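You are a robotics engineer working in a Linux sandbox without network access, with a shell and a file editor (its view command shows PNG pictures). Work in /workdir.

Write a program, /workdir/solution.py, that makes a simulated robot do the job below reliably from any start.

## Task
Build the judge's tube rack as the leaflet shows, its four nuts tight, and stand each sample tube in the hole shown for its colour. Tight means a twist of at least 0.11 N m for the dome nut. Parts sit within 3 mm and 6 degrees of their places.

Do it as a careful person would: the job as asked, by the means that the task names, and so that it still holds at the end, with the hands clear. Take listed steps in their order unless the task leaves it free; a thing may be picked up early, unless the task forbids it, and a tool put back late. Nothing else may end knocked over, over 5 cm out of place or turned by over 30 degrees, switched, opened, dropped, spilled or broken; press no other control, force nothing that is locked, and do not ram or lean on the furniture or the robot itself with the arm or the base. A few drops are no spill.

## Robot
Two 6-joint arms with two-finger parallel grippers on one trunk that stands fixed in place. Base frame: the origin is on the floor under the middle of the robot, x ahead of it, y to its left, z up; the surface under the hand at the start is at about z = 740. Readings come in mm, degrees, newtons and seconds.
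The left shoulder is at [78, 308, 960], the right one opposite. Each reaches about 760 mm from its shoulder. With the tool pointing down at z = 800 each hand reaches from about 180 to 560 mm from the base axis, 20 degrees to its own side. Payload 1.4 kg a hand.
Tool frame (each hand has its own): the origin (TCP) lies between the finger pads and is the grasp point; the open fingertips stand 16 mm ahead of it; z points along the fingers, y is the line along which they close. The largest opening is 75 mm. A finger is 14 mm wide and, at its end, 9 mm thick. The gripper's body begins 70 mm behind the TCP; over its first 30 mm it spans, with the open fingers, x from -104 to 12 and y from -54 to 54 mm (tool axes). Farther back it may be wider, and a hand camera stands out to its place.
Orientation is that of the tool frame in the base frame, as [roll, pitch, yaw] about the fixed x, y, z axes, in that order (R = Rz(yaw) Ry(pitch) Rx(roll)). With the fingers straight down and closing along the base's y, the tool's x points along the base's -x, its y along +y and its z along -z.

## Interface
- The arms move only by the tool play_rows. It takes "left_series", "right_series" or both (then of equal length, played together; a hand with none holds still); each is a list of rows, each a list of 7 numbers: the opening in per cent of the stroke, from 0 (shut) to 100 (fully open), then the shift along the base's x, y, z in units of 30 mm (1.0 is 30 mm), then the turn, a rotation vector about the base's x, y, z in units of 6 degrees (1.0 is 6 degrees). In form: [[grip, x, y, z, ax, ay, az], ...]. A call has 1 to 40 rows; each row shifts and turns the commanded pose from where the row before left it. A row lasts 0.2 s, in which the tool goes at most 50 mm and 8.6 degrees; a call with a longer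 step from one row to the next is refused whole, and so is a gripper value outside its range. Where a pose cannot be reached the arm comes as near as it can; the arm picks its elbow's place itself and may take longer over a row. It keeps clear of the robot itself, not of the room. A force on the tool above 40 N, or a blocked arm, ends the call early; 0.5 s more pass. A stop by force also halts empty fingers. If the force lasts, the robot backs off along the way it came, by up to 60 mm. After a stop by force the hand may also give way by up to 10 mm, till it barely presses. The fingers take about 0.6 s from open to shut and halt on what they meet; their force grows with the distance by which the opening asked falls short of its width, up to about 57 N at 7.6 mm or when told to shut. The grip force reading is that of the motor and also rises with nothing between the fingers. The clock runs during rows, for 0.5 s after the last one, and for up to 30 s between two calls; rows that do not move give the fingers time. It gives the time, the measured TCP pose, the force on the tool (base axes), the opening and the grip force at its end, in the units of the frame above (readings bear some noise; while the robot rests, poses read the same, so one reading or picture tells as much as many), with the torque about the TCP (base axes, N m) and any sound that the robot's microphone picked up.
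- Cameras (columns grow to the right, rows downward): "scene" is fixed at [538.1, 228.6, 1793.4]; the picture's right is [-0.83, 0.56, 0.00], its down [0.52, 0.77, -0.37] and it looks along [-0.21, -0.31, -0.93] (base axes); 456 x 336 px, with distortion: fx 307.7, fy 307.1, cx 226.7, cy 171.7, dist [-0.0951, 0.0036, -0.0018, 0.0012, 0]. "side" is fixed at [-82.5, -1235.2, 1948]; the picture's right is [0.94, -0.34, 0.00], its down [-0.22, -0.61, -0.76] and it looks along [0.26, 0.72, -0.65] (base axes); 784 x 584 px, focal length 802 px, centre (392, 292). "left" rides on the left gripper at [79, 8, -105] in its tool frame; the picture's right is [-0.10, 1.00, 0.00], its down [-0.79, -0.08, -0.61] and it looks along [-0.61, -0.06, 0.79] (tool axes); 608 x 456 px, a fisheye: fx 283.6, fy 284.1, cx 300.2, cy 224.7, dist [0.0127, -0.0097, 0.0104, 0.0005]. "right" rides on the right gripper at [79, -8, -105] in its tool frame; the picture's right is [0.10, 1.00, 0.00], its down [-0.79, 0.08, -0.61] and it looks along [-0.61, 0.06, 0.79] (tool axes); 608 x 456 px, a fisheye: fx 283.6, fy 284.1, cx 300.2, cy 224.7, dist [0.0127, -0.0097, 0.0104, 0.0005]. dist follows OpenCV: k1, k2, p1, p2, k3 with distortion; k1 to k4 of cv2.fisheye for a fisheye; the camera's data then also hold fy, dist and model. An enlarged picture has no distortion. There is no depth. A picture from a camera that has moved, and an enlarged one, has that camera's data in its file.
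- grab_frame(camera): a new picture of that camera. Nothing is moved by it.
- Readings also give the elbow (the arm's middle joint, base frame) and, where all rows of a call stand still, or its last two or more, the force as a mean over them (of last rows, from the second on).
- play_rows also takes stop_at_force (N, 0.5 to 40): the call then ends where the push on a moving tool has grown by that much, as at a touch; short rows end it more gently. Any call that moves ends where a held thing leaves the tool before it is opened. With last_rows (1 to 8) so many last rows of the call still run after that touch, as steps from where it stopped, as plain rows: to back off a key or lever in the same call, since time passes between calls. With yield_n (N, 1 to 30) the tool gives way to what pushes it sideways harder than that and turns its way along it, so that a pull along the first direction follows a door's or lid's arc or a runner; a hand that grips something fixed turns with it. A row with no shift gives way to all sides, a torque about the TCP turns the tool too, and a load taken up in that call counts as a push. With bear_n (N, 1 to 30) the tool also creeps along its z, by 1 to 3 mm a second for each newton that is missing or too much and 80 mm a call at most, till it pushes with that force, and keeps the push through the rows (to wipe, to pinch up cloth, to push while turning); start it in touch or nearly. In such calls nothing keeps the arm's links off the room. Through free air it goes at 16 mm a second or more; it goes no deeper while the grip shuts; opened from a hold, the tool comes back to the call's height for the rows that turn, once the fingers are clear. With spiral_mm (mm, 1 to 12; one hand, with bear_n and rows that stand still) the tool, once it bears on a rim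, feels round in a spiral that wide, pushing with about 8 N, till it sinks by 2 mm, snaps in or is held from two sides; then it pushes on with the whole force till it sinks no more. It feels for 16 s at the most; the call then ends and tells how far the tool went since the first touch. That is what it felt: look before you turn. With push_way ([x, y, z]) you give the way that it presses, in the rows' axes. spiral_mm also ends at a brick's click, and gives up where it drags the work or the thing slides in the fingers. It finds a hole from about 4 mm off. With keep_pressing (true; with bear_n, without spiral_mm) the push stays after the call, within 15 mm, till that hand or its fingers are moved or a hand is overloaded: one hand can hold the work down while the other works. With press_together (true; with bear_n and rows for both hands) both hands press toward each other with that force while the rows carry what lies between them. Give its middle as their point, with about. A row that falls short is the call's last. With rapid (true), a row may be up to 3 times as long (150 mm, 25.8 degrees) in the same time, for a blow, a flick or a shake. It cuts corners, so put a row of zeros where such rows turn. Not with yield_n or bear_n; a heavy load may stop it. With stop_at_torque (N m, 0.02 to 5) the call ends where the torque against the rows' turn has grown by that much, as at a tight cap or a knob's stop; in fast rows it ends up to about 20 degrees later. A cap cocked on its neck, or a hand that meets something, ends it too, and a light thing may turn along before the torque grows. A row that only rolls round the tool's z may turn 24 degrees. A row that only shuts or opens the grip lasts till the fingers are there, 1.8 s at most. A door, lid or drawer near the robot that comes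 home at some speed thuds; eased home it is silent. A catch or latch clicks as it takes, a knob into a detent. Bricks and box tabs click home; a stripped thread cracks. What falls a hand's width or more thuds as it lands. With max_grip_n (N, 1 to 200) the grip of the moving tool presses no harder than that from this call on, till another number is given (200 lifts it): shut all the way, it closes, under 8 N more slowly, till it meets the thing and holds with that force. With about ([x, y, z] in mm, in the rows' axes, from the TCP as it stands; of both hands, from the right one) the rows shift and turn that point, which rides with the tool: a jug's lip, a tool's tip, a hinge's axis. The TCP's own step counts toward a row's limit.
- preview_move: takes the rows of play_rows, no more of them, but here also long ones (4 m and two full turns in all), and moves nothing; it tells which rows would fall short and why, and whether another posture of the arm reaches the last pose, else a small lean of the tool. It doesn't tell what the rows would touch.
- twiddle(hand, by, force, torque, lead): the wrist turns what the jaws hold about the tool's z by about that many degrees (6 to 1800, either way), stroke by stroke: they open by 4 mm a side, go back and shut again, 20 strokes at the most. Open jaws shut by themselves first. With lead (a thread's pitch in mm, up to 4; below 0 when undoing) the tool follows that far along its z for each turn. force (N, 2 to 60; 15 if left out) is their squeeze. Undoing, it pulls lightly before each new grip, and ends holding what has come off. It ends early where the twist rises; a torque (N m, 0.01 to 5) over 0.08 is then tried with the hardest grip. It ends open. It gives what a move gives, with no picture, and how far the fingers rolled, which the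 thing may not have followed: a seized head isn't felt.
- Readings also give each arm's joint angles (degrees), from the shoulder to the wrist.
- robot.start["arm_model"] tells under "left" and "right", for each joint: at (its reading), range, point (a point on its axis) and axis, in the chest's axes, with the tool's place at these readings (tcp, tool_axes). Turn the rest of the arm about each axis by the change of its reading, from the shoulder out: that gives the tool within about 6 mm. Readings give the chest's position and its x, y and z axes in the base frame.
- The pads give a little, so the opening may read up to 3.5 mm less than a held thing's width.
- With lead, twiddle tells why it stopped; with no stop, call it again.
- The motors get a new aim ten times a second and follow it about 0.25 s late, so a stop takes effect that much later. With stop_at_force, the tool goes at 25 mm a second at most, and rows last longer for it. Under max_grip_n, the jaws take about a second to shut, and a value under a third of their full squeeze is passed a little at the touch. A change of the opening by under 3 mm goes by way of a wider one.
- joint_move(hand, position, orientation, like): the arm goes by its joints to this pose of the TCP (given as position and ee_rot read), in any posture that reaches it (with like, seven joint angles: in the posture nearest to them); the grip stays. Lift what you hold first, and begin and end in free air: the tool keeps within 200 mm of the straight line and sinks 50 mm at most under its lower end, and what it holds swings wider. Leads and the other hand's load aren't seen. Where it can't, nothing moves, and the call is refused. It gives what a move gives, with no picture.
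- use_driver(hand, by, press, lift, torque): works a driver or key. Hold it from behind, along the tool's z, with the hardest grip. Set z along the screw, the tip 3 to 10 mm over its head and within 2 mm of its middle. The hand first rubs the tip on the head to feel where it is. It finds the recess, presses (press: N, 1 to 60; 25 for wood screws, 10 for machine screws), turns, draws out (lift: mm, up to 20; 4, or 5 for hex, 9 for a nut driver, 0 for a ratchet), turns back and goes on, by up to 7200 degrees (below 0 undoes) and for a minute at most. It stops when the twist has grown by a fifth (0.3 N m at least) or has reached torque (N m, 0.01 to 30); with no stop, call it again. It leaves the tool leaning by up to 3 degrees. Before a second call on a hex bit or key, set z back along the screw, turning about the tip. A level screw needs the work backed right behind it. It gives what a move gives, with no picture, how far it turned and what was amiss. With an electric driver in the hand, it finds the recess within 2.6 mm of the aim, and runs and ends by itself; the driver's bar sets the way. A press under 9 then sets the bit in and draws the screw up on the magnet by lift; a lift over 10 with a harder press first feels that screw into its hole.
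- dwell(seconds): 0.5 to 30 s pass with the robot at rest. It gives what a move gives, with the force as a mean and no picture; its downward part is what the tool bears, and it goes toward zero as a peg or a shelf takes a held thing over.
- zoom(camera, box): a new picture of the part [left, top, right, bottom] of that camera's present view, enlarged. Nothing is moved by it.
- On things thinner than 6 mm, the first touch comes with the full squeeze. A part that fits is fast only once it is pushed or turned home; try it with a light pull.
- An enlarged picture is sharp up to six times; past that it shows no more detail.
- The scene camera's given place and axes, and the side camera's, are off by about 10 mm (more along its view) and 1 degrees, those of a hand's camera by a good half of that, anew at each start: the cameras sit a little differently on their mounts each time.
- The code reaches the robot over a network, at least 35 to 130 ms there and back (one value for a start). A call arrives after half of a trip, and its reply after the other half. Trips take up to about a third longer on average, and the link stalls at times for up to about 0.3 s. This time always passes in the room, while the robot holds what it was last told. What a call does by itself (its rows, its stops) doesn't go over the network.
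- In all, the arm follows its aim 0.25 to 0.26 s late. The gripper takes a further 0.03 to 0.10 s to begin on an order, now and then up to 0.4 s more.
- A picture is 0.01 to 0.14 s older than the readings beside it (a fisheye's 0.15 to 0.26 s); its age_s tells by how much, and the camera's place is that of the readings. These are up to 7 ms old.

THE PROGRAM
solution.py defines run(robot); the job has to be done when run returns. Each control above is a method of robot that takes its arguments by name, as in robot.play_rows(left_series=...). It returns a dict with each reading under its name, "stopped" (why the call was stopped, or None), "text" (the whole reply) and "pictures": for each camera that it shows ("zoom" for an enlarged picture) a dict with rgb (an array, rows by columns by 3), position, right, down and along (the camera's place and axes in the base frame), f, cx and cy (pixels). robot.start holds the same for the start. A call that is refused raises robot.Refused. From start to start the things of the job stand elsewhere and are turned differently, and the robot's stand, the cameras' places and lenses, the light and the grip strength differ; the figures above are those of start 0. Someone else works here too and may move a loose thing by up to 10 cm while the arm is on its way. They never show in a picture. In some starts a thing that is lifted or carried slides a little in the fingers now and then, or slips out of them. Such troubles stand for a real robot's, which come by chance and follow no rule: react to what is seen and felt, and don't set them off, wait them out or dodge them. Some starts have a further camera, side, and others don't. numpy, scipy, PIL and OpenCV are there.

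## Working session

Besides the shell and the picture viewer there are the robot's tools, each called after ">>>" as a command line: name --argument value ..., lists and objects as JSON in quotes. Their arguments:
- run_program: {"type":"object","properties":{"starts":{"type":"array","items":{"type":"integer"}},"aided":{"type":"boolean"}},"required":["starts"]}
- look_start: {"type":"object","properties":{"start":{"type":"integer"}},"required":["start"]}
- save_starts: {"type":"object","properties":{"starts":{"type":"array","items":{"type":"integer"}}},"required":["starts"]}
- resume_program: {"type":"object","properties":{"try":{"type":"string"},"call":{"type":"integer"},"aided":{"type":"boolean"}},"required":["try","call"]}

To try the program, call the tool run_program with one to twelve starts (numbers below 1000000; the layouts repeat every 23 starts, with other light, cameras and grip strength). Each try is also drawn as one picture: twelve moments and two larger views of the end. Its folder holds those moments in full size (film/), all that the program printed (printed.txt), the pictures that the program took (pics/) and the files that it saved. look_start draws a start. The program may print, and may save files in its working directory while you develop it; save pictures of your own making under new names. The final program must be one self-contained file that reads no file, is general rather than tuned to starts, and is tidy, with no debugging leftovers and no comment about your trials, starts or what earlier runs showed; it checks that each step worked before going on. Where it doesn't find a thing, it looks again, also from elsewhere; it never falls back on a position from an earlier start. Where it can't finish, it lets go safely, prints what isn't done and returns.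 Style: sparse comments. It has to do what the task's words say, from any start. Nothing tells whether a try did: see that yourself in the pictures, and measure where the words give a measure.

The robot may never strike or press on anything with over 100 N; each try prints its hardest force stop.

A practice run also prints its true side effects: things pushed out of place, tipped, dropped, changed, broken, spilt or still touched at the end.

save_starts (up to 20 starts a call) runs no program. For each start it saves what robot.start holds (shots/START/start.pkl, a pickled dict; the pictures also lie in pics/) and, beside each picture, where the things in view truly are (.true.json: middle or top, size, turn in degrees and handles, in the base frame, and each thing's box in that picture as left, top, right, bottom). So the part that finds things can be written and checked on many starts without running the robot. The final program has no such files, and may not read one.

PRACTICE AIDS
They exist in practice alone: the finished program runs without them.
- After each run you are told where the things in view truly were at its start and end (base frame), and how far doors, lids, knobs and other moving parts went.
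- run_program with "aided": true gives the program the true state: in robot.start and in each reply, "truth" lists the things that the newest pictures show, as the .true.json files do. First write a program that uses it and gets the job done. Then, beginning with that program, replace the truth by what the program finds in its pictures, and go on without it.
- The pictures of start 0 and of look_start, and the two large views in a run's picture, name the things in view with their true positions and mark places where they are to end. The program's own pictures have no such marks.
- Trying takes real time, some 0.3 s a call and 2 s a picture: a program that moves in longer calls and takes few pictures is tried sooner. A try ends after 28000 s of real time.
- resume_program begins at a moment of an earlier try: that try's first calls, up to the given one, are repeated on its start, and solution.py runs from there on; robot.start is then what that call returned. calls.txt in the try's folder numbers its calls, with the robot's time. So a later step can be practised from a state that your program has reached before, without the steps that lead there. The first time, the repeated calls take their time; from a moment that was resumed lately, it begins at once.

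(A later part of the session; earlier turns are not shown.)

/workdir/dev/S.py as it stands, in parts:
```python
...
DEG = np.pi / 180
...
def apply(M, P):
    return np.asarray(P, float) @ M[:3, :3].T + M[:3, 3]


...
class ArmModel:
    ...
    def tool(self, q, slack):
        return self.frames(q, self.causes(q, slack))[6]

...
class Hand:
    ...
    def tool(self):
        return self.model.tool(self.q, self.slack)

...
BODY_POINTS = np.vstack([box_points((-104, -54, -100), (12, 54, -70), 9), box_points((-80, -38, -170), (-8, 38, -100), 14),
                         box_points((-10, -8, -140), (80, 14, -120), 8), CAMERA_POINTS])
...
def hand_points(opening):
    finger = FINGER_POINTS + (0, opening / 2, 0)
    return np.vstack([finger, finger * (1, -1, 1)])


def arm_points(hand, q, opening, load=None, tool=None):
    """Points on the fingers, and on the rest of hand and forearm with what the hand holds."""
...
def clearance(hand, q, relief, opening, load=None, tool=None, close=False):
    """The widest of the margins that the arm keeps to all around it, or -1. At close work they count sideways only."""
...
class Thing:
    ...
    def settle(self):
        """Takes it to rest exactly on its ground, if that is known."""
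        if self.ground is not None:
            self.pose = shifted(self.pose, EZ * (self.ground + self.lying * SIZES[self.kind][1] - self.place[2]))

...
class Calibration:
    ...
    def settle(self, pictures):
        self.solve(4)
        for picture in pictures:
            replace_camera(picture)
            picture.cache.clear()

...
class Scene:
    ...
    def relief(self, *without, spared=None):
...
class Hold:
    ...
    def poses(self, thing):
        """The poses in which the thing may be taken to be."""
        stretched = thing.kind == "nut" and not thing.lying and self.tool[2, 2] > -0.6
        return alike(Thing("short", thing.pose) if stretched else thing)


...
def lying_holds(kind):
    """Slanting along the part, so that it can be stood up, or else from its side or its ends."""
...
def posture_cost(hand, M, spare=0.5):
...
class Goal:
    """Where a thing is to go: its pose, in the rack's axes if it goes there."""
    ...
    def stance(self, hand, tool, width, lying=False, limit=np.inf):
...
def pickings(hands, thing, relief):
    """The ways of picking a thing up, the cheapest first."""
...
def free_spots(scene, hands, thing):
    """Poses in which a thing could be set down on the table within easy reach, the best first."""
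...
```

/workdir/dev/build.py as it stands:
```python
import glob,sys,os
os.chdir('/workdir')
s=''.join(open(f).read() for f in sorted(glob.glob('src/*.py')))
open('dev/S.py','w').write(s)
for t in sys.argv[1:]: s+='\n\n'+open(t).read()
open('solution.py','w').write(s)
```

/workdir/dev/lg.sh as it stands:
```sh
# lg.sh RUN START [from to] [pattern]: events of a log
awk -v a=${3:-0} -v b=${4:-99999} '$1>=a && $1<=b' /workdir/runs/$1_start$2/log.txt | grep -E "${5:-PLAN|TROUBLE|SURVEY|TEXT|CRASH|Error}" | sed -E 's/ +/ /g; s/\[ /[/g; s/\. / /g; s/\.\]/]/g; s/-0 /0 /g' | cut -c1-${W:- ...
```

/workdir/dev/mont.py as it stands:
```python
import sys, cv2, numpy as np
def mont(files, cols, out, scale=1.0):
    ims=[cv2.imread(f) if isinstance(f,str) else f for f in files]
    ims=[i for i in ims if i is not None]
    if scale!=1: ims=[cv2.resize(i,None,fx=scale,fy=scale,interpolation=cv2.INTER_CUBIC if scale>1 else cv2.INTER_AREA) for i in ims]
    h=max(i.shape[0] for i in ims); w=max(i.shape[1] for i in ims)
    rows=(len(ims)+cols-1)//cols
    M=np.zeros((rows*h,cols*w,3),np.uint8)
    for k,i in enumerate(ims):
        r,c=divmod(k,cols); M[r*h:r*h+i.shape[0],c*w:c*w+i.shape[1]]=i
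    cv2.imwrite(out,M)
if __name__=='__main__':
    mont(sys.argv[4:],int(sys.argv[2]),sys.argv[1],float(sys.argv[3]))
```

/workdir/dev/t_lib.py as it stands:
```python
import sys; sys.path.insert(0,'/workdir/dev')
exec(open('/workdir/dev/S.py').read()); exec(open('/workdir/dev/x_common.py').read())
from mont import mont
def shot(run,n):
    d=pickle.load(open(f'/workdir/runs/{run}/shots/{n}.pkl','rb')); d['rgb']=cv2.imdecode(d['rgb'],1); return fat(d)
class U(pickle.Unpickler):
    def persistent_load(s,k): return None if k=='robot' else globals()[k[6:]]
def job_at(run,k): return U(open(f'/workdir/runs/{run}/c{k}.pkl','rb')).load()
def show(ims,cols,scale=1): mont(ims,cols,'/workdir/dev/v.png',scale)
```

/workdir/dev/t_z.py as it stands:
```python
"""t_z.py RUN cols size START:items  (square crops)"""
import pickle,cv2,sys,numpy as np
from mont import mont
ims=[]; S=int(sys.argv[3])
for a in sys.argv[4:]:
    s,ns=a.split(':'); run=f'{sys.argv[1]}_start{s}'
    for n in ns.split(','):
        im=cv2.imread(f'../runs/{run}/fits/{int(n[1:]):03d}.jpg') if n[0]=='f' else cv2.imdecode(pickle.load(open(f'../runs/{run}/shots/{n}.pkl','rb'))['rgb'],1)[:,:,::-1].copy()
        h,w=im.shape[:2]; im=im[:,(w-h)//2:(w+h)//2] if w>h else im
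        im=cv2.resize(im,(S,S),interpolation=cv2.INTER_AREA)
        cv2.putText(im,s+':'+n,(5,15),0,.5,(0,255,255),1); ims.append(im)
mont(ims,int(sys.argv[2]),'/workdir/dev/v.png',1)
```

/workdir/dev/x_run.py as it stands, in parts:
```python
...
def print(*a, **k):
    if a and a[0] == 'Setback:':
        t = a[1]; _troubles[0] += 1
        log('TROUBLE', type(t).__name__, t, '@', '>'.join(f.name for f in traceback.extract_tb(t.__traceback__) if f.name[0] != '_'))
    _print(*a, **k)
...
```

```bash
cd /workdir; W=150 bash dev/lg.sh 037 96 395 421 . | tail -9; W=150 bash dev/lg.sh 037 105 625 649 . | tail -12;  grep -h "PLAN" runs/037_start97/log.txt | cut -c1-100 | grep -E "71[0-9]|72[0-9]"; grep -h -E "LOWER" runs/037_start{96,105}/log.txt; cd dev; python3 t_z.py 037 4 400 96:f30,f31,52,53 105:f54,f55,74,75
```

```text
 407 STEP 10 calls 235 parts 3 wall 824
 407 PLAN short [772 108 740] left lean 64 rough cost 15.7 -> [415 75 740] drop 0
 416 l go.travel [761.2 112.8 820.7] lag [-3.6 0.5 -1.2] F [3 0 1] M 0.0 0.12 0.05 yaw 88 op 21.9 
 417 l pick.reach_for [761 110.2 823.1] lag [-3.6 0.5 -1.3] F [2 -1 2] M 0.01 0.11 0.01 yaw 88 op 21.9 
 418 fit029 examine_part.search_part pic51 0.84 [-0.3 0.2 -0.5 0 0 -0.1] 84 25 29 33 28
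 418 l glide.line [762.6 113.1 821.7] lag [-2.1 -0.8 -0.2] F [0 0 0] M 0.01 0.11 0.04 yaw 87 op 21.9 
 420 l glide.line [763.5 113.9 783 ] lag [-1.2 0 -0.9] F [-2 0 1] M 0.01 0.06 0.0 yaw 87 op 21.9 
 421 fit030 reach_for.examine_again pic52 0.68 [0.4 0 3.1 -0.1 -0.1 0 ] 
 421 l onward.line [764.9 111.6 780 ] lag [-2.3 -0.8 -3.2] F [-5 2 2] M 0.04 -0.02 -0.05 yaw 88 op 21.9 
 636 l pick.reach_for [735.6 42.2 845.4] lag [-0.9 -0.4 0.9] F [-1 1 0] M 0.0 0.01 0.01 yaw 160 op 30.5 
 636 fit053 examine_part.search_part pic72 0.82 [-1.2 0.2 1.2 0 0 0 ] 38 82 31 28 26
 636 CHECKPOINT c15 time 636.0 cpu 116
 636 STEP 15 calls 378 parts 8 wall 1187
 636 PLAN long [755 37 740] left lean 64 rough cost 15.2 -> [355 45 740] drop 0
 644 l go.travel [748.3 40.4 838.7] lag [0.2 -0.4 -1.2] F [-10 4 3] M -0.02 -0.1 0.0 yaw 88 op 21.7 
 644 l pick.reach_for [747.6 41.9 835.6] lag [-1.1 0.1 -4.7] F [8 -4 -2] M 0.05 -0.01 -0.01 yaw 88 op 21.7 
 646 fit054 examine_part.search_part pic73 0.84 [-3.3 4.9 2.5 0 0 0 ] 35 84 32 31 28
 646 l glide.line [748.9 38.8 839.4] lag [0.1 -1.5 -0.6] F [-10 5 2] M -0.06 -0.1 -0.01 yaw 87 op 21.7 
 648 l glide.line [750.1 38.1 802.6] lag [1.3 -2.2 0.7] F [-5 2 2] M -0.02 -0.05 -0.05 yaw 87 op 21.7 
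 649 fit055 reach_for.examine_again pic74 0.81 [0.2 1.5 -2.3 0.1 0.1 0 ] 
 649 l onward.line [748.1 42.3 804.2] lag [0.6 -2.2 1 ] F [11 -4 -4] M -0.09 -0.03 0.0 yaw 87 op 21.7 
  576 PLAN long   [710.  35. 740.] left lean 54  cost 4.7 ->  [355.  30. 740.] drop 0
  136 LOWER 1.0
  154 LOWER 2.1
  141 LOWER 1.3
  161 LOWER 0.4
```

View /workdir/dev/v.png

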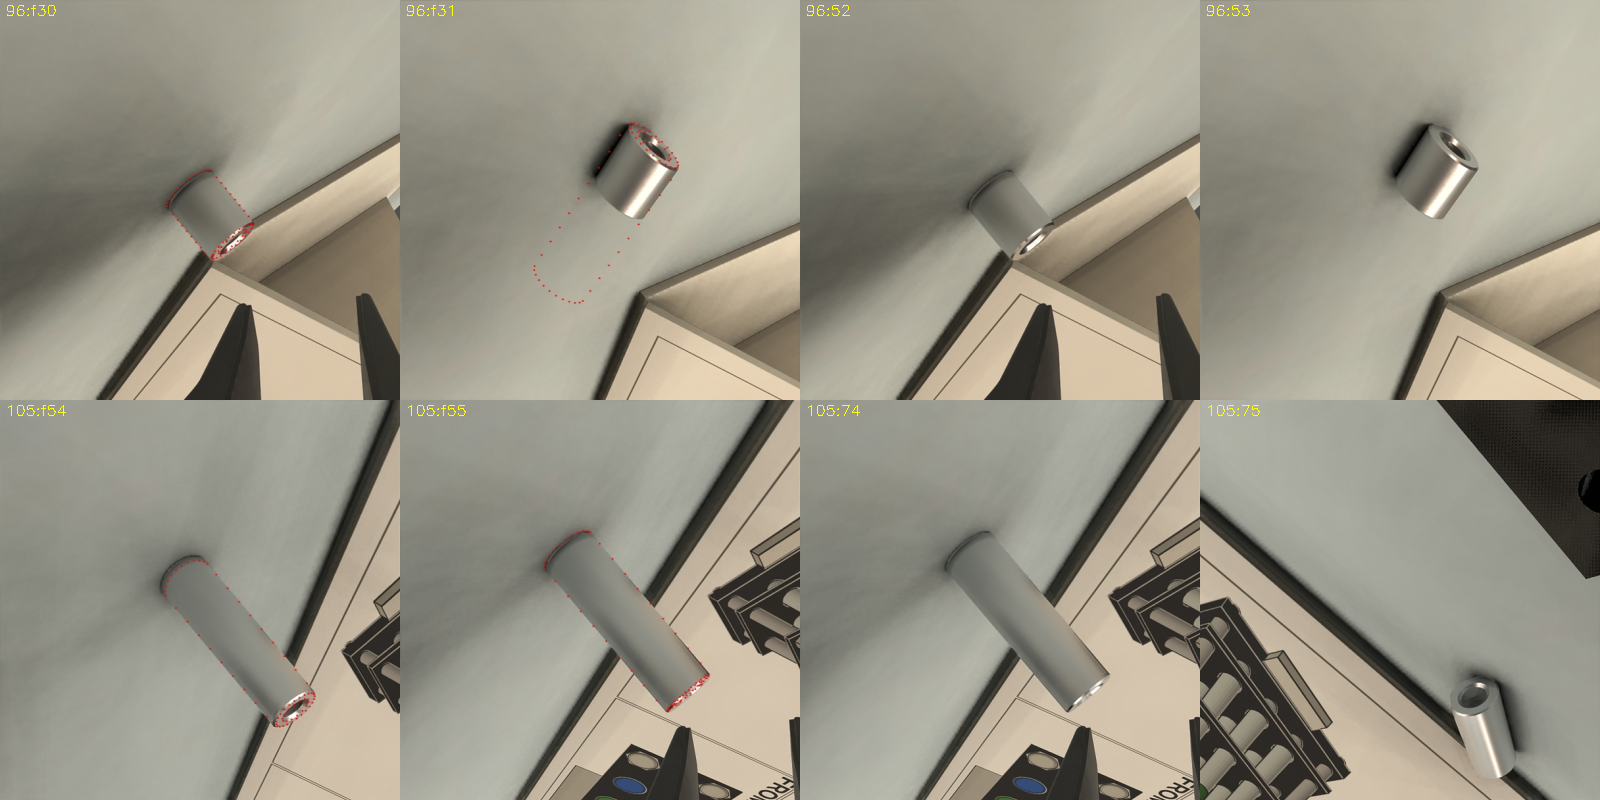

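```bash
cd /workdir; W=140 bash dev/lg.sh 037 97 1250 2100 'PLAN|TROUBLE|PECK|AIM|SURVEY|examine_held|examine_seat|search_part|examine_tip|TEXT' | cut -c1-135
```

```text
 1262 fit094 examine_part.search_part pic107 0.86 [-1.1 1 0.4 0 0 2.7] 53 21 86 86 77
 1262 PLAN nut [354 32 740] right lean 0 cost 0.4 -> rack [63 -19 60] drop 0
 1280 fit095 examine_part.search_part pic108 0.82 [0.2 0.6 -0.7 0 0 1 ] 54 26 82 55 45
 1298 fit098 examine_held.best_of pic111 0.87 [-1.6 0.2 -2.2 -0.4 0.3 -0.1] 87 74 87
 1298 fit099 hover.examine_tip pic111 0.62 [-2.3 -1.6 -1.5 0 0 0 ] 
 1298 AIM nut lacking -0.6 slid 2.5 along 3.0 rayz -0.84 [0.2 0.3 -0.5]
 1305 PECK nut -2.6 aside 3.8
 1312 PECK nut -2.9 aside 1.7
 1317 PECK nut -2.7 aside 0.6
 1324 PECK nut -3.0 aside 2.7
 1331 PECK nut -2.8 aside 0.6
 1337 PECK nut 0.2 aside 2.5
 1342 fit101 examine_held.best_of pic113 0.50 [3.9 2.6 2.6 -0.1 0.4 -0.3] 29 40 26 25 41 27 22 41 50 33 39 37 42 45 47 28
 1342 TROUBLE Trouble the nut does not sit well in the fingers @ work>advance>add>move>thread_on>seek>hover>measure_held
 1358 fit102 examine_part.search_part pic114 0.84 [-0.1 1 -1.1 0 0 4 ] 56 24 84 57 50
 1358 PLAN nut [357 32 740] right lean 12 cost 0.1 -> rack [63 -19 60] drop 0
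 1366 fit103 examine_part.search_part pic115 0.82 [-1.5 -0.9 1.4 0 0 5 ] 55 22 82 81 50
 1381 fit106 examine_held.best_of pic118 0.74 [-1.2 0.1 2.9 0.1 -0.4 -0.2] 74 74 74
 1381 fit107 hover.examine_tip pic118 0.78 [0.5 1.6 0.2 0 0 0 ] 
 1381 AIM nut lacking 2.9 slid 1.2 along -0.9 rayz -0.72 [-1.9 -1 2.2]
 1388 PECK nut -0.4 aside 0.4
 1395 PECK nut -0.4 aside 1.1
 1401 PECK nut -2.9 aside 0.7
 1405 fit108 thread_on.examine_seat pic119 0.85 [-0.8 0 3.8 -1.9 0.6 0.7] 
 1414 fit110 screw_down.examine_seat pic121 0.90 [-0.2 -0.7 6.9 -2.4 -3.9 1.3] 
 1594 PLAN nut lying [403 209 748] left lean 36 rough cost 40.3 -> [355 30 740] drop 0
 1626 fit112 examine_part.search_part pic123 0.85 [0 -1.3 -0.3 0 0 -5.7] 56 60 57 46 43 38 85 83 59
 1648 fit114 examine_part.search_part pic125 0.90 [-0.1 1.2 0 0 0 2.6] 59 57 54 47 47 39 90 90 61
 1648 PLAN nut lying [360 21 748] right lean 90 rough cost 35.0 -> [355 30 740] drop 0
 1686 fit115 examine_part.search_part pic126 0.73 [0.4 -0.2 1.2 0 0 2.1] 54 46 53 36 34 35 73 49 56 46 24 40 39 47
 1709 fit117 examine_part.search_part pic128 0.75 [-0.1 -0.1 0.7 0 0 -0.1] 51 52 45 31 31 34 69 75 70 39 21 45 46 42
 1709 PLAN nut lying [349 24 748] right lean 90 rough cost 34.5 -> [355 30 740] drop 0
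 1733 fit118 examine_part.search_part pic129 0.78 [-0.2 -0.6 1 0 0 0.1] 50 51 50 32 31 33 74 78 47
 1756 fit120 examine_part.search_part pic131 0.75 [-0.1 -0.1 0.8 0 0 -0.2] 49 52 52 28 32 33 72 75 62
 1756 PLAN nut lying [348 25 748] right lean 90 rough cost 34.5 -> [355 30 740] drop 0
 1777 fit121 examine_part.search_part pic132 0.79 [-0.3 0 0.7 0 0 0.1] 51 50 46 28 31 32 74 79 52
 1799 fit123 examine_part.search_part pic134 0.77 [-0.4 -0.4 0.8 0 0 0.9] 52 54 54 35 34 31 73 77 40
 1799 PLAN nut lying [347 24 748] right lean 90 rough cost 34.5 -> [355 30 740] drop 0
 1822 fit124 examine_part.search_part pic135 0.77 [-0.2 -0.1 0.7 0 0 0.9] 44 50 47 31 26 36 71 77 61
 1844 fit126 examine_part.search_part pic137 0.74 [-0.2 -0.5 0.7 0 0 0.1] 56 44 51 30 32 30 73 74 49 38 21 36 44 45
 1844 PLAN nut lying [348 23 748] right lean 90 rough cost 34.5 -> [355 30 740] drop 0
 1844 TROUBLE Lost a nut cannot be brought to its place @ work>advance>add>move
 1963 SURVEY [138] (np.True_, array([375., -96., 751]), -38) ['blue', 'blue', 'green', 'green', 'yellow', 'red'] t88(396,-278) t87(447,
 1994 fit127 examine_part.search_part pic166 0.74 [0.6 -1 -0.2 0 0 0 ] 54 40 42 51 50 54 54 44 32 36 34 72 74 54
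 1994 PLAN nut lying [351 27 748] left lean 90 rough cost 35.0 -> [355 30 740] drop 0
 2020 fit128 examine_part.search_part pic167 0.76 [-0.4 -0.2 0.6 0 0 0.5] 55 56 49 37 36 36 76 68 57
 2044 fit130 examine_part.search_part pic169 0.73 [-0.4 0.1 0.7 0 0 -2.8] 60 47 45 34 33 36 73 60 73 44 25 45 42 38
 2044 PLAN nut lying [346 29 748] left lean 90 rough cost 34.9 -> [355 30 740] drop 0
 2065 fit131 examine_part.search_part pic170 0.75 [-0.5 -0.6 0.9 0 0 5.7] 49 51 46 38 34 33 75 64 75
 2088 fit133 examine_part.search_part pic172 0.74 [-0.5 -0.9 0.9 0 0 6 ] 51 59 44 33 36 40 74 64 74 47 23 43 42 45
```

```bash
cd /workdir; W=140 bash dev/lg.sh 037 99 960 1900 'PLAN|TROUBLE|PECK|AIM|SURVEY|examine_held|examine_seat|search_part|examine_tip|TEXT' | cut -c1-135
```

```text
 961 fit081 thread_on.examine_seat pic98 0.80 [2.2 -1.3 0.3 -0.9 0.4 0 ] 
 961 PLAN nut [595 -24 740] right lean 36 cost 2.2 -> rack [-63 -19 60] drop 0
 976 fit082 examine_part.search_part pic99 0.83 [-1.4 0.3 0.5 0 0 3.2] 48 22 83 70 57
 996 fit085 examine_held.best_of pic102 0.89 [0.8 0.2 0.5 0.1 -0.2 0 ] 89 82 88
 996 fit086 hover.examine_tip pic102 0.79 [1.2 0 0.7 0 0 0 ] 
 996 AIM nut lacking 0.4 slid 0.8 along 0.5 rayz -0.39 [-0.3 0.4 0.2]
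 1002 PECK nut -3.9 aside 5.5
 1009 PECK nut -4.3 aside 0.7
 1013 PECK nut -1.6 aside 4.5
 1020 PECK nut -4.6 aside 5.1
 1026 PECK nut -2.0 aside 2.2
 1032 PECK nut -4.3 aside 3.7
 1036 fit087 thread_on.examine_seat pic103 0.81 [2.3 2.6 1 -0.3 0.3 60 ] 
 1043 fit089 screw_down.examine_seat pic105 0.21 [0.9 1.6 0.1 -0.2 -0.6 40.8] 
 1043 TROUBLE Trouble a nut is not seen on its rod @ work>advance>screw_down
 1051 fit091 confirm.examine_seat pic107 0.21 [2.6 0.6 4.5 -0.2 0.1 -2.3] 
 1051 TROUBLE Lost a nut is not in its place @ work>advance>confirm
 1148 SURVEY [108] (np.True_, array([342., -356., 751]), -57) ['blue', 'blue', 'green', 'green', 'yellow', 'red'] t87(387,-219) t87(405
 1175 fit092 examine_part.search_part pic136 0.49 [-0.5 0.3 -0.2 0 0 7.6] 32 19 24 20 17 44 44 22 41 39 26 42 49 43
 1184 fit093 examine_part.search_part pic137 0.41 [0.6 -0.9 0 0 0 1.3] 32 18 19 25 17 28 21 26 41 40 40 27 23 27
 1198 fit094 examine_part.search_part pic138 0.60 [-0.5 0 0 0 0 -1 ] 28 21 29 23 21 40 30 35 40 30 43 29 28 60 60 29
 1198 PLAN nut [393 201 748] right lean 36 cost 2.3 -> rack [-63 -19 60] drop 0
 1217 fit095 examine_part.search_part pic139 0.80 [0.2 -0.7 0.1 0 0 1.8] 61 34 80 74 79
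 1235 fit098 examine_held.best_of pic142 0.80 [0.5 0.1 1.6 0.3 -0.2 -0.1] 75 66 80
 1235 fit099 hover.examine_tip pic142 0.66 [0.8 -1 0.3 0 0 0 ] 
 1235 AIM nut lacking 0.1 slid 1.7 along 1.8 rayz -0.40 [0 0.1 0 ]
 1240 TROUBLE Trouble something is in the hand's way @ work>advance>add>move>thread_on>seek>peck>trim
 1258 fit100 examine_part.search_part pic143 0.84 [-0.8 -0.8 -0.2 0 0 6.4] 56 30 84 84 56
 1258 PLAN nut [324 -30 740] right lean 0 cost 0.1 -> rack [-63 -19 60] drop 0
 1270 fit101 examine_part.search_part pic144 0.80 [-0.2 0.3 -0.2 0 0 3.4] 59 46 80 62 60
 1288 fit104 examine_held.best_of pic147 0.91 [-1.1 0.2 0.9 -0.2 1 0.3] 91 91 90
 1288 fit105 hover.examine_tip pic147 0.57 [-1.7 1 -0.3 0 0 0 ] 
 1288 AIM nut lacking 0.9 slid 0.5 along -1.4 rayz -0.83 [-0.4 -0.2 0.8]
 1296 TROUBLE Trouble the arm was stopped @ work>advance>add>move>thread_on>seek>peck>carry
 1310 fit106 examine_part.search_part pic148 0.83 [-0.5 0.3 0.4 0 0 4.6] 58 26 83 65 50
 1310 PLAN nut [323 -16 740] right lean 12 cost 0.1 -> rack [-63 -19 60] drop 0
 1322 fit107 examine_part.search_part pic149 0.81 [0.2 -0.6 0.6 0 0 -10 ] 57 25 81 81 45
 1342 fit110 examine_held.best_of pic152 0.87 [0.9 0.2 -0.1 0.1 -0.6 -0.2] 87 87 86
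 1342 fit111 hover.examine_tip pic152 0.87 [0.8 0.9 -0.2 0 0 0 ] 
 1342 AIM nut lacking 1.3 slid 0.6 along -1.2 rayz -0.72 [-1 0 1]
 1350 TROUBLE Trouble the arm was stopped @ work>advance>add>move>thread_on>seek>peck>carry
 1365 fit112 examine_part.search_part pic153 0.82 [-0.4 0.5 0 0 0 5.6] 58 38 82 82 43
 1365 PLAN nut [328 -11 740] right lean 0 cost 0.1 -> rack [-63 -19 60] drop 0
 1376 fit113 examine_part.search_part pic154 0.83 [-0.3 -0.3 1.1 0 0 5.6] 57 48 83 58 52
 1396 fit116 examine_held.best_of pic157 0.86 [0.1 0.2 0.9 -0.1 1.6 0.3] 86 85 86
 1396 fit117 hover.examine_tip pic157 0.67 [-0.2 0.7 0.7 0 0 0 ] 
 1396 AIM nut lacking -1.8 slid 0.6 along 1.2 rayz -0.82 [0.8 -0.7 -1.5]
 1403 PECK nut -1.8 aside 5.6
 1410 PECK nut -0.8 aside 0.6
 1414 PECK nut -3.5 aside 0.8
 1418 fit118 thread_on.examine_seat pic158 0.90 [-1.5 -0.9 4.6 -1 2.4 11.4] 
 1428 fit120 screw_down.examine_seat pic160 0.91 [0.5 -0.7 5.4 -2.1 -0.9 11.8] 
 1601 PLAN nut [681 292 740] left lean 36 cost 3.7 -> [325 -15 740] drop 0
 1621 fit122 examine_part.search_part pic162 0.84 [0.4 -0.1 -0.8 0 0 1.6] 62 24 84 66 52
 1623 TROUBLE Lost a nut is no longer where it was @ work>advance>add>move>pick>reach_for>examine_again
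 1715 SURVEY [164] (np.True_, array([342., -356., 751]), -58) ['blue', 'blue', 'green', 'green', 'yellow', 'red'] t87(387,-220) t85(412
 1744 fit124 examine_part.search_part pic190 0.72 [-0.1 0 0 0 0 2.6] 42 25 49 44 47 48 50 52 50 47 52 54 49 45 48 36
 1744 PLAN nut [639 336 740] left lean 36 cost 3.7 -> [325 -30 740] drop 0
 1770 fit125 examine_part.search_part pic191 0.84 [-0.9 -0.1 0.7 0 0 1.1] 61 18 84 69 83
 1795 fit127 examine_part.search_part pic193 0.81 [-0.3 -0.7 0.5 0 0 -5.5] 49 22 81 81 52
 1795 PLAN nut [326 -31 740] right lean 0 cost 0.5 -> rack [-63 19 60] drop 0
 1815 fit128 examine_part.search_part pic194 0.76 [-0.6 0.2 0 0 0 5.2] 55 20 76 53 49
 1835 fit131 examine_held.best_of pic197 0.50 [-1.5 -1.6 -1.2 0 -0.1 3.8] 45 41 39 34 43 38 40 37 39 43 47 45 37 32 42 37
 1835 TROUBLE Trouble the nut does not sit well in the fingers @ work>advance>add>move>thread_on>seek>hover>measure_held
 1852 fit132 examine_part.search_part pic198 0.72 [-0.1 0.4 -0.9 0 0 -5.2] 59 33 72 72 49
 1852 PLAN nut [323 -31 740] right lean 0 cost 0.3 -> rack [-63 19 60] drop 0
 1862 fit133 examine_part.search_part pic199 0.80 [-1 0 0.4 0 0 -4.8] 55 29 69 80 51
 1881 fit136 examine_held.best_of pic202 0.80 [1.4 0.3 -1.1 -0.2 1.4 0.5] 80 80 75
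 1881 fit137 hover.examine_tip pic202 0.71 [0.3 1.4 1.2 0 0 0 ] 
 1881 AIM nut lacking -0.9 slid 0.6 along -0.3 rayz -0.82 [0.5 0 -0.8]
 1887 PECK nut -0.1 aside 0.3
 1893 PECK nut -2.9 aside 0.2
 1897 fit138 thread_on.examine_seat pic203 0.86 [-1.9 0.4 4.9 -1.1 2 50 ] 
```

```bash
cd /workdir/dev; python3 t_z.py 037 6 300 99:f85,f87,f89,f91,142,147,152,157,f124,197,f128,f92 97:f98,113,f101,f112,f117,f127; W=140 bash lg.sh 037 92 1495 1530 'TROUBLE|fit' 2>/dev/null; cd ..; W=140 bash dev/lg.sh 037 92 1485 1530 'TROUBLE|fit|PECK'
```

```text
 1499 fit094 thread_on.examine_seat pic107 0.77 [-0.9 -0.7 4 -0.1 -0.5 20.8] 
 1505 fit095 examine_slab.search pic108 0.68 [-12.9 -1.6 0.4 0.2 0.2 -0.1] 64 64 64 64 64 64 55 68 46 50 39 35 34 20
 1505 fit096 screw_down.examine_seat pic109 0.25 [1.4 1.2 1.9 0.4 -0.1 1.6] 
 1505 TROUBLE Trouble a nut is not seen on its rod @ work>advance>screw_down
 1515 fit097 examine_slab.search pic110 0.76 [11.8 1.2 0.7 0.4 0 0 ] 52 61 52 64 43 76 76 61 36 42 26 39 39 36
 1515 fit098 confirm.examine_seat pic111 0.85 [0.5 1.2 5.3 1.3 0.3 19.7] 
 1522 fit099 examine_slab.search pic112 0.78 [-0.5 -1.1 0 0.4 -0.1 -0.1] 78 77 78 77 39
 1525 fit100 screw_down.examine_seat pic113 0.77 [1.4 0.1 2.7 1.7 0.3 20.9] 
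 1488 PECK nut -1.1 aside 0.7
 1495 PECK nut -3.5 aside 1.8
 1499 fit094 thread_on.examine_seat pic107 0.77 [-0.9 -0.7 4 -0.1 -0.5 20.8] 
 1505 fit095 examine_slab.search pic108 0.68 [-12.9 -1.6 0.4 0.2 0.2 -0.1] 64 64 64 64 64 64 55 68 46 50 39 35 34 20
 1505 fit096 screw_down.examine_seat pic109 0.25 [1.4 1.2 1.9 0.4 -0.1 1.6] 
 1505 TROUBLE Trouble a nut is not seen on its rod @ work>advance>screw_down
 1515 fit097 examine_slab.search pic110 0.76 [11.8 1.2 0.7 0.4 0 0 ] 52 61 52 64 43 76 76 61 36 42 26 39 39 36
 1515 fit098 confirm.examine_seat pic111 0.85 [0.5 1.2 5.3 1.3 0.3 19.7] 
 1522 fit099 examine_slab.search pic112 0.78 [-0.5 -1.1 0 0.4 -0.1 -0.1] 78 77 78 77 39
 1525 fit100 screw_down.examine_seat pic113 0.77 [1.4 0.1 2.7 1.7 0.3 20.9] 
```

View /workdir/dev/v.png

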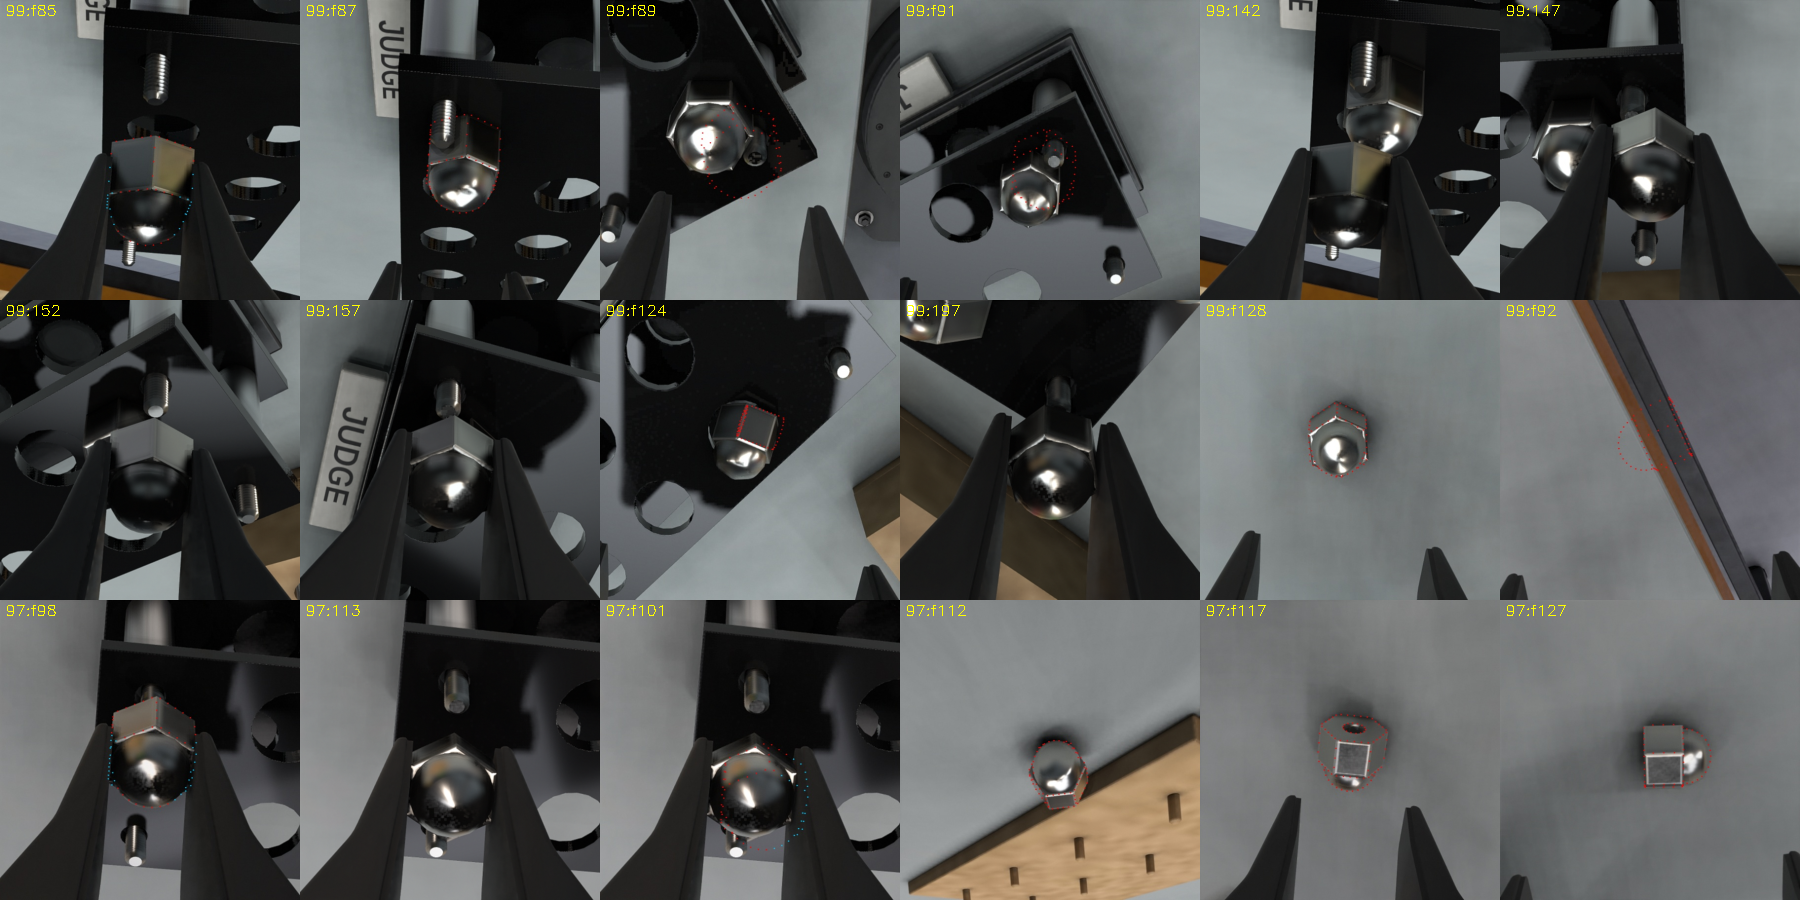

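```bash
cd /workdir; grep -h -E "STEP|PLAN nut" runs/037_start97/log.txt | sed -n '20,40p' | cut -c1-110; grep -h -E "PLAN.*lying" runs/037_start{105,109,114}/log.txt | cut -c1-120; grep -h SURVEY runs/037_start{99,94}/log.txt | cut -c1-400; cat src/d_room.py
```

```text
  952 STEP 19 calls 517 parts 11 wall 2430
  952 PLAN nut   [598.  82. 740.] left lean 25  cost 1.4 -> rack [-63.  19.  60.] drop 0
 1017 STEP 20 calls 559 parts 12 wall 2547
 1218 STEP 21 calls 623 parts 12 wall 2973
 1218 PLAN nut   [662.  76. 740.] left lean 46  cost 4.0 ->  [355.  30. 740.] drop 0
 1262 STEP 22 calls 647 parts 12 wall 3024
 1262 PLAN nut   [354.  32. 740.] right lean 0  cost 0.4 -> rack [ 63. -19.  60.] drop 0
 1358 STEP 23 calls 713 parts 12 wall 3209
 1358 PLAN nut   [357.  32. 740.] right lean 12  cost 0.1 -> rack [ 63. -19.  60.] drop 0
 1405 STEP 24 calls 748 parts 13 wall 3299
 1594 STEP 25 calls 808 parts 13 wall 3759
 1594 PLAN nut  lying [403. 209. 748.] left lean 36 rough cost 40.3 ->  [355.  30. 740.] drop 0
 1648 STEP 26 calls 832 parts 13 wall 3829
 1648 PLAN nut  lying [360.  21. 748.] right lean 90 rough cost 35.0 ->  [355.  30. 740.] drop 0
 1709 STEP 27 calls 857 parts 13 wall 3910
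 1709 PLAN nut  lying [349.  24. 748.] right lean 90 rough cost 34.5 ->  [355.  30. 740.] drop 0
 1756 STEP 28 calls 880 parts 13 wall 3996
 1756 PLAN nut  lying [348.  25. 748.] right lean 90 rough cost 34.5 ->  [355.  30. 740.] drop 0
 1799 STEP 29 calls 902 parts 13 wall 4071
 1799 PLAN nut  lying [347.  24. 748.] right lean 90 rough cost 34.5 ->  [355.  30. 740.] drop 0
 1844 STEP 30 calls 924 parts 13 wall 4142
  370 PLAN short  lying [577.  82. 746.] left lean 35  cost 5.3 -> rack [63. 19.  0.] drop 15
  599 PLAN long  lying [435. 295. 746.] left lean 90 rough cost 7.1 ->  [310.  45. 740.] drop 0
  641 PLAN long  lying [303.  28. 746.] right lean 35  cost 1.6 -> rack [ 63. -19.  18.] drop 0
  583 PLAN short  lying [365. 126. 746.] left lean 50  cost 8.0 -> rack [-63. -19.   0.] drop 30
  591 PLAN short  lying [365. 123. 746.] left lean 65 rough cost 10.9 ->  [ 295. -210.  740.] drop 0
  783 PLAN short  lying [400.  70. 746.] left lean 50  cost 9.1 -> rack [-63. -19.   0.] drop 45
   92 SURVEY [0] (True, array([ 637., -165.,  751.]), -90) ['blue', 'blue', 'green', 'green', 'yellow', 'red'] p100(431,13) p100(521,30) t86(387,-219) t85(412,-156) t84(368,-178) t84(432,-197) t81(450,-238) t80(405,-260) l95(624,38) l92(482,413) s91(410,333) l89(348,150) s86(605,107) s84(329,5) n84(595,-24) l84(691,65) s83(438,293) n82(326,321) n78(682,291) n75(392,200) | n52(482,86) n47(414,-52) 
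 1148 SURVEY [108] (np.True_, array([ 342., -356.,  751.]), -57) ['blue', 'blue', 'green', 'green', 'yellow', 'red'] t87(387,-219) t87(405,-261) t84(412,-157) t84(368,-179) t84(432,-198) t83(451,-240) n77(681,292) n76(325,320) n73(393,201) | n53(373,654) n41(394,289) l36(280,-323) n33(300,-317) n30(309,-340) s30(441,686) n29(349,-382)
 1715 SURVEY [164] (np.True_, array([ 342., -356.,  751.]), -58) ['blue', 'blue', 'green', 'green', 'yellow', 'red'] t87(387,-220) t85(412,-157) t85(406,-261) t83(451,-239) t83(432,-197) t82(367,-178) n81(639,336) n77(325,321) | n45(340,-322) n30(444,664) n30(347,-383) n30(282,-331) n26(484,686) n22(351,-336) n12(312,-344)
   97 SURVEY [0] None None  | 
  201 SURVEY [28] None None  | 
  300 SURVEY [56] (True, array([ 687., -216.,  751.]), 99) ['blue', 'blue', 'green', 'green', 'yellow', 'red'] p100(561,-14) p100(649,-35) t87(392,-142) t85(405,-99) t85(378,-185) t85(441,-156) t81(452,-112) t80(428,-200) l102(624,262) l93(659,74) l92(338,254) s89(658,158) s87(548,99) n87(396,429) l87(316,287) s86(342,12) n86(621,330) n84(489,51) s80(519,362) n80(491,212) | n55(469,654) n50(452,64


# ---------------------------------------------------------------- room to move

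def box_points(low, high, spacing):
    points = grid(*[np.linspace(a, b, int((b - a) / spacing) + 2) for a, b in zip(low, high)])
    return points[np.any((points == low) | (points == high), 1)]


def finger_points():
    rows = []
    for z in np.r_[16:0:-2, 0:-20:-4, -20:-70:-5]:
        back = np.interp(z, (-56, -15, 0, 16), (-104, -58, -44, -6.5))
        front = np.interp(z, (-70, -36, 16), (12, 8.5, 7))
        thick = np.interp(z, (-62, 16), (29, 6))
        rows.append(box_points((back, 0, z), (front, thick, z), 3.5 if z > -20 else 7))
    return np.unique(np.vstack(rows), axis=0)


FINGER_POINTS = finger_points()
CAMERA_POINTS = apply(frame((90.5, 8, -127), turn(-EY * 37.75 * DEG)),
                      np.vstack([box_points((-11, -9, -11), (11, 9, 11), 5), box_points((-4, -7, 11), (10, 7, 22), 5)]))
BODY_POINTS = np.vstack([box_points((-104, -54, -100), (12, 54, -70), 9), box_points((-80, -38, -170), (-8, 38, -100), 14),
                         box_points((-10, -8, -140), (80, 14, -120), 8), CAMERA_POINTS])
WRIST_POINTS = box_points((-100, -36, -30), (40, 36, 110), 18)
FOREARM_POINTS = box_points((-95, -42, 0), (-20, 42, 280), 22)


def hand_points(opening):
    finger = FINGER_POINTS + (0, opening / 2, 0)
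    return np.vstack([finger, finger * (1, -1, 1)])


def arm_points(hand, q, opening, load=None, tool=None):
    """Points on the fingers, and on the rest of hand and forearm with what the hand holds."""
    frames = hand.model.frames(q, np.zeros((4, 6)))
    tool = frames[6] if tool is None else tool
    rest = [apply(tool, BODY_POINTS * (1, hand.side, 1)), apply(frames[3], WRIST_POINTS), apply(frames[2], FOREARM_POINTS)]
    if load is not None:
        rest.append(apply(tool, load))
    return apply(tool, hand_points(opening)), np.vstack(rest)


class Relief:
    """How high things stand over each spot of the table."""
    CELL, CORNER, SHAPE = 2.0, np.array([-120.0, -800.0]), (800, 600)

    def __init__(self):
        self.z = np.full(self.SHAPE, TABLE, np.float32)
        self.widened = {}
        self.block(grid((-100, 158), (-440, 440)), 900)

    def cells(self, points):
        return (np.asarray(points)[..., :2] - self.CORNER) / self.CELL

    def block(self, points, top):
        cover = np.zeros(self.SHAPE, np.uint8)
        cv2.fillConvexPoly(cover, cv2.convexHull(np.int32(np.round(self.cells(points) * 16))), 1, shift=4)
        np.maximum(self.z, np.float32(top), out=self.z, where=cover > 0)

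    def post(self, centre, radius, top):
        self.block(circle_edge(np.r_[centre[:2], 0], radius, 16), top)

    def height(self, points, margin=0):
        if margin not in self.widened:
            n = 2 * round(margin / self.CELL) + 1
            self.widened[margin] = cv2.dilate(self.z, cv2.getStructuringElement(cv2.MORPH_ELLIPSE, (n, n)))
        i = np.clip(np.round(self.cells(points)), 0, np.array(self.SHAPE[::-1]) - 1).astype(int)
        return self.widened[margin][i[..., 1], i[..., 0]]

    def room(self, points):
        """How far points are from all that stands on the table."""
        if "room" not in self.widened:
            self.widened["room"] = cv2.distanceTransform(np.uint8(self.z <= TABLE), cv2.DIST_L2, 5) * self.CELL
        return self.height(points, "room")

    def headroom(self, points, margin):
        return np.min(points[:, 2] - self.height(points, margin))


MARGINS = (14, 6, 2, 0)


def clearance(hand, q, relief, opening, load=None, tool=None, close=False):
    """The widest of the margins that the arm keeps to all around it, or -1. At close work they count sideways only."""
    fingers, rest = arm_points(hand, q, opening, load, tool)
    if q[2] > 130 * DEG:
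        local = apply(inv(chain(hand.root, q)[1]), rest[:len(BODY_POINTS)])
        if np.hypot(local[:, 0], local[:, 1]).min() < 58:
            return -1
    for margin in MARGINS:
        above = 0.8 * margin * (margin > 6 and not close)
        if relief.headroom(fingers, margin) > above and relief.headroom(rest, margin + 4 * (margin < 6)) > 3 - 2 * close + above:
            return margin
    return -1


def ways(hand, goal, relief, opening, load=None):
    """Yields lists of waypoints that lead clear to the goal's joint angles, the simplest first."""
    start, known = hand.q, {}
    ends = [(hand.as_read(q)[:3, 3], min(2, clearance(hand, q, relief, opening, load))) for q in (start, goal)]

    def free(a, b):
        key = (a.tobytes(), b.tobytes())
        if key not in known:
            count = int(abs(b - a) @ (500, 500, 400, 250, 200, 120) / 22) + 2
            known[key] = all(roomy(a + (b - a) * t) for t in sorted(np.linspace(0, 1, count), key=lambda t: abs(t - 0.5)))
        return known[key]

    def roomy(q):
        tip = hand.as_read(q)[:3, 3]
        needed = min([MARGINS[0]] + [margin for place, margin in ends if norm(tip - place) < 45])
        return joint_room(q) > 0 and clearance(hand, q, relief, opening, load) >= needed

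    def lifted(q, angle):
        return q - np.array([0, 1, -0.3, 0, 0, 0]) * angle * DEG

    lifts = sorted(itertools.product((0, 6, 12, 20, 32), repeat=2), key=lambda pair: sum(pair) + max(pair))
    tucked = np.array([0, -5, 105, 60, 0, 0]) * DEG
    for detour in (0, 1, 2):
        for first, last in lifts:
            a, b = lifted(start, first), lifted(goal, last)
            middle = [[], [(a + b) / 4 + np.r_[(a + b)[0] / 4, tucked[1:] / 2]],
                      [np.r_[a[0], tucked[1:]], np.r_[b[0], tucked[1:]]]][detour]
            path = [start, a] + middle + [b, goal]
            if all(free(p, q) for p, q in zip(path, path[1:])):
                yield path[1:]


def travel(hand, M, relief, load=None, pace=45.0):
    """Takes the hand through free air to a true pose. Returns why the arm stopped, if it did."""
    for path in itertools.islice(ways(hand, hand.joints(M), relief, max(hand.grip, hand.opening), load), 6):
        poses = hand.route(path, pace)
        if hand.can_play(poses):
            stopped = hand.play(poses, 2)
            if load is None and apart(hand.aim, hand.reading)[0] > 6:
                hand.aim = hand.reading
            return stopped
    raise Trouble("there is no clear way")
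```

```bash
cd /workdir/dev; python3 build.py; cat > t_ln.py <<'EOF'
from t_lib import *
job=job_at('037_start97',27); sc=job.scene
t=[t for t in sc.loose if t.kind=='nut' and t.lying][0]
print(t.pose.round(2), t.ground)
t.settle(); relief=sc.relief(t)
for hold in lying_holds('nut')[:5]:
    for hand in job.hands:
        for pose in hold.poses(t):
            M=pose@hold.tool
            if M[2,2]>0: continue
            c,q=posture_cost(hand,M); f,r=arm_points(hand,q,hold.width+10,None,M)
            print('lean',round(np.degrees(np.arccos(-hold.tool[2,2]))),hand.name,'toolz',M[:3,2].round(2),'cost %.1f'%c,'fing %.1f rest %.1f'%(f[:,2].min()-740,r[:,2].min()-740), clearance(hand,q,relief,hold.width+10,tool=M,close=True), (q/DEG).round())
picks=pickings(job.hands,t,relief)
print([(round(p.cost,1),p.hand.name,p.hold.rough,round(np.degrees(np.arccos(-p.hold.tool[2,2])))) for p in picks])
for p in picks:
    if not p.hold.rough:
        for spot in free_spots(sc,job.hands,t)[:2]:
            g=Goal(sc,t,spot); e=g.stance(p.hand,p.hold.tool,p.hold.width); 
            M=spot@p.hold.tool
            print(spot[:3,3],e.cost,e.drop,'low', apply(M,hand_points(22))[:,2].min()-740, apply(M,BODY_POINTS)[:,2].min()-740)
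EOF
python3 t_ln.py
```

```text
[[ -0.35  -0.61   0.71 348.87]
 [  0.35   0.61   0.71  24.  ]
 [ -0.87   0.5   -0.   747.5 ]
 [  0.     0.     0.     1.  ]] 740.0
lean 50 left toolz [-0.46 -0.45 -0.77] cost 1.0 fing 0.8 rest 42.2 14 [-31.  49.  90.  50.  40. 107.]
lean 50 right toolz [-0.46 -0.45 -0.77] cost inf fing 0.8 rest 42.2 14 [  48.   89.   13.  116.   -1. -176.]
lean 42 left toolz [-0.53 -0.52 -0.67] cost 2.0 fing 0.8 rest 22.6 14 [-28.  53.  85.  57.  46. 113.]
lean 42 right toolz [-0.53 -0.52 -0.67] cost inf fing 0.8 rest 22.6 14 [  48.   91.   13.  122.   -2. -176.]
lean 35 left toolz [-0.58 -0.58 -0.57] cost inf fing 0.8 rest 2.8 -1 [-26.  58.  80.  64.  52. 120.]
lean 35 right toolz [-0.58 -0.58 -0.57] cost inf fing 0.8 rest 2.8 -1 [  48.   93.   13.  127.   -2. -176.]
lean 53 left toolz [-0.43 -0.42 -0.8 ] cost 0.3 fing -8.7 rest 11.1 -1 [-23.  60.  81.  52.  35. -64.]
lean 53 right toolz [-0.43 -0.42 -0.8 ] cost inf fing -8.7 rest 11.1 -1 [ 48.  93.  13. 108.  -1.   4.]
lean 60 left toolz [-0.35 -0.35 -0.87] cost 0.3 fing -3.8 rest 26.8 -1 [-25.  56.  86.  48.  29. -68.]
lean 60 right toolz [-0.35 -0.35 -0.87] cost inf fing -3.8 rest 26.8 -1 [ 48.  92.  13. 103.  -1.   5.]
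[(np.float64(2.0), 'right', True, 90), (np.float64(2.3), 'left', False, 50), (np.float64(2.6), 'left', True, 90), (np.float64(2.6), 'right', True, 115), (np.float64(3.2), 'left', True, 115), (np.float64(3.3), 'left', False, 42), (np.float64(3.3), 'right', True, 90), (np.float64(3.6), 'left', True, 90), (np.float64(3.8), 'right', True, 90), (np.float64(4.2), 'left', True, 90), (np.float64(4.4), 'left', True, 48), (np.float64(5.1), 'left', True, 90), (np.float64(5.4), 'right', True, 90), (np.float64(6.0), 'left', True, 65)]
[355.  30. 740.] inf 0 low -30.385175347904237 -21.602825699764026
[355. 105. 740.] inf 0 low -30.385175347904237 -21.602825699764026
[355.  30. 740.] inf 0 low -15.267153599538346 -3.3948521976523125
[355. 105. 740.] inf 0 low -15.267153599538346 -3.3948521976523125
```

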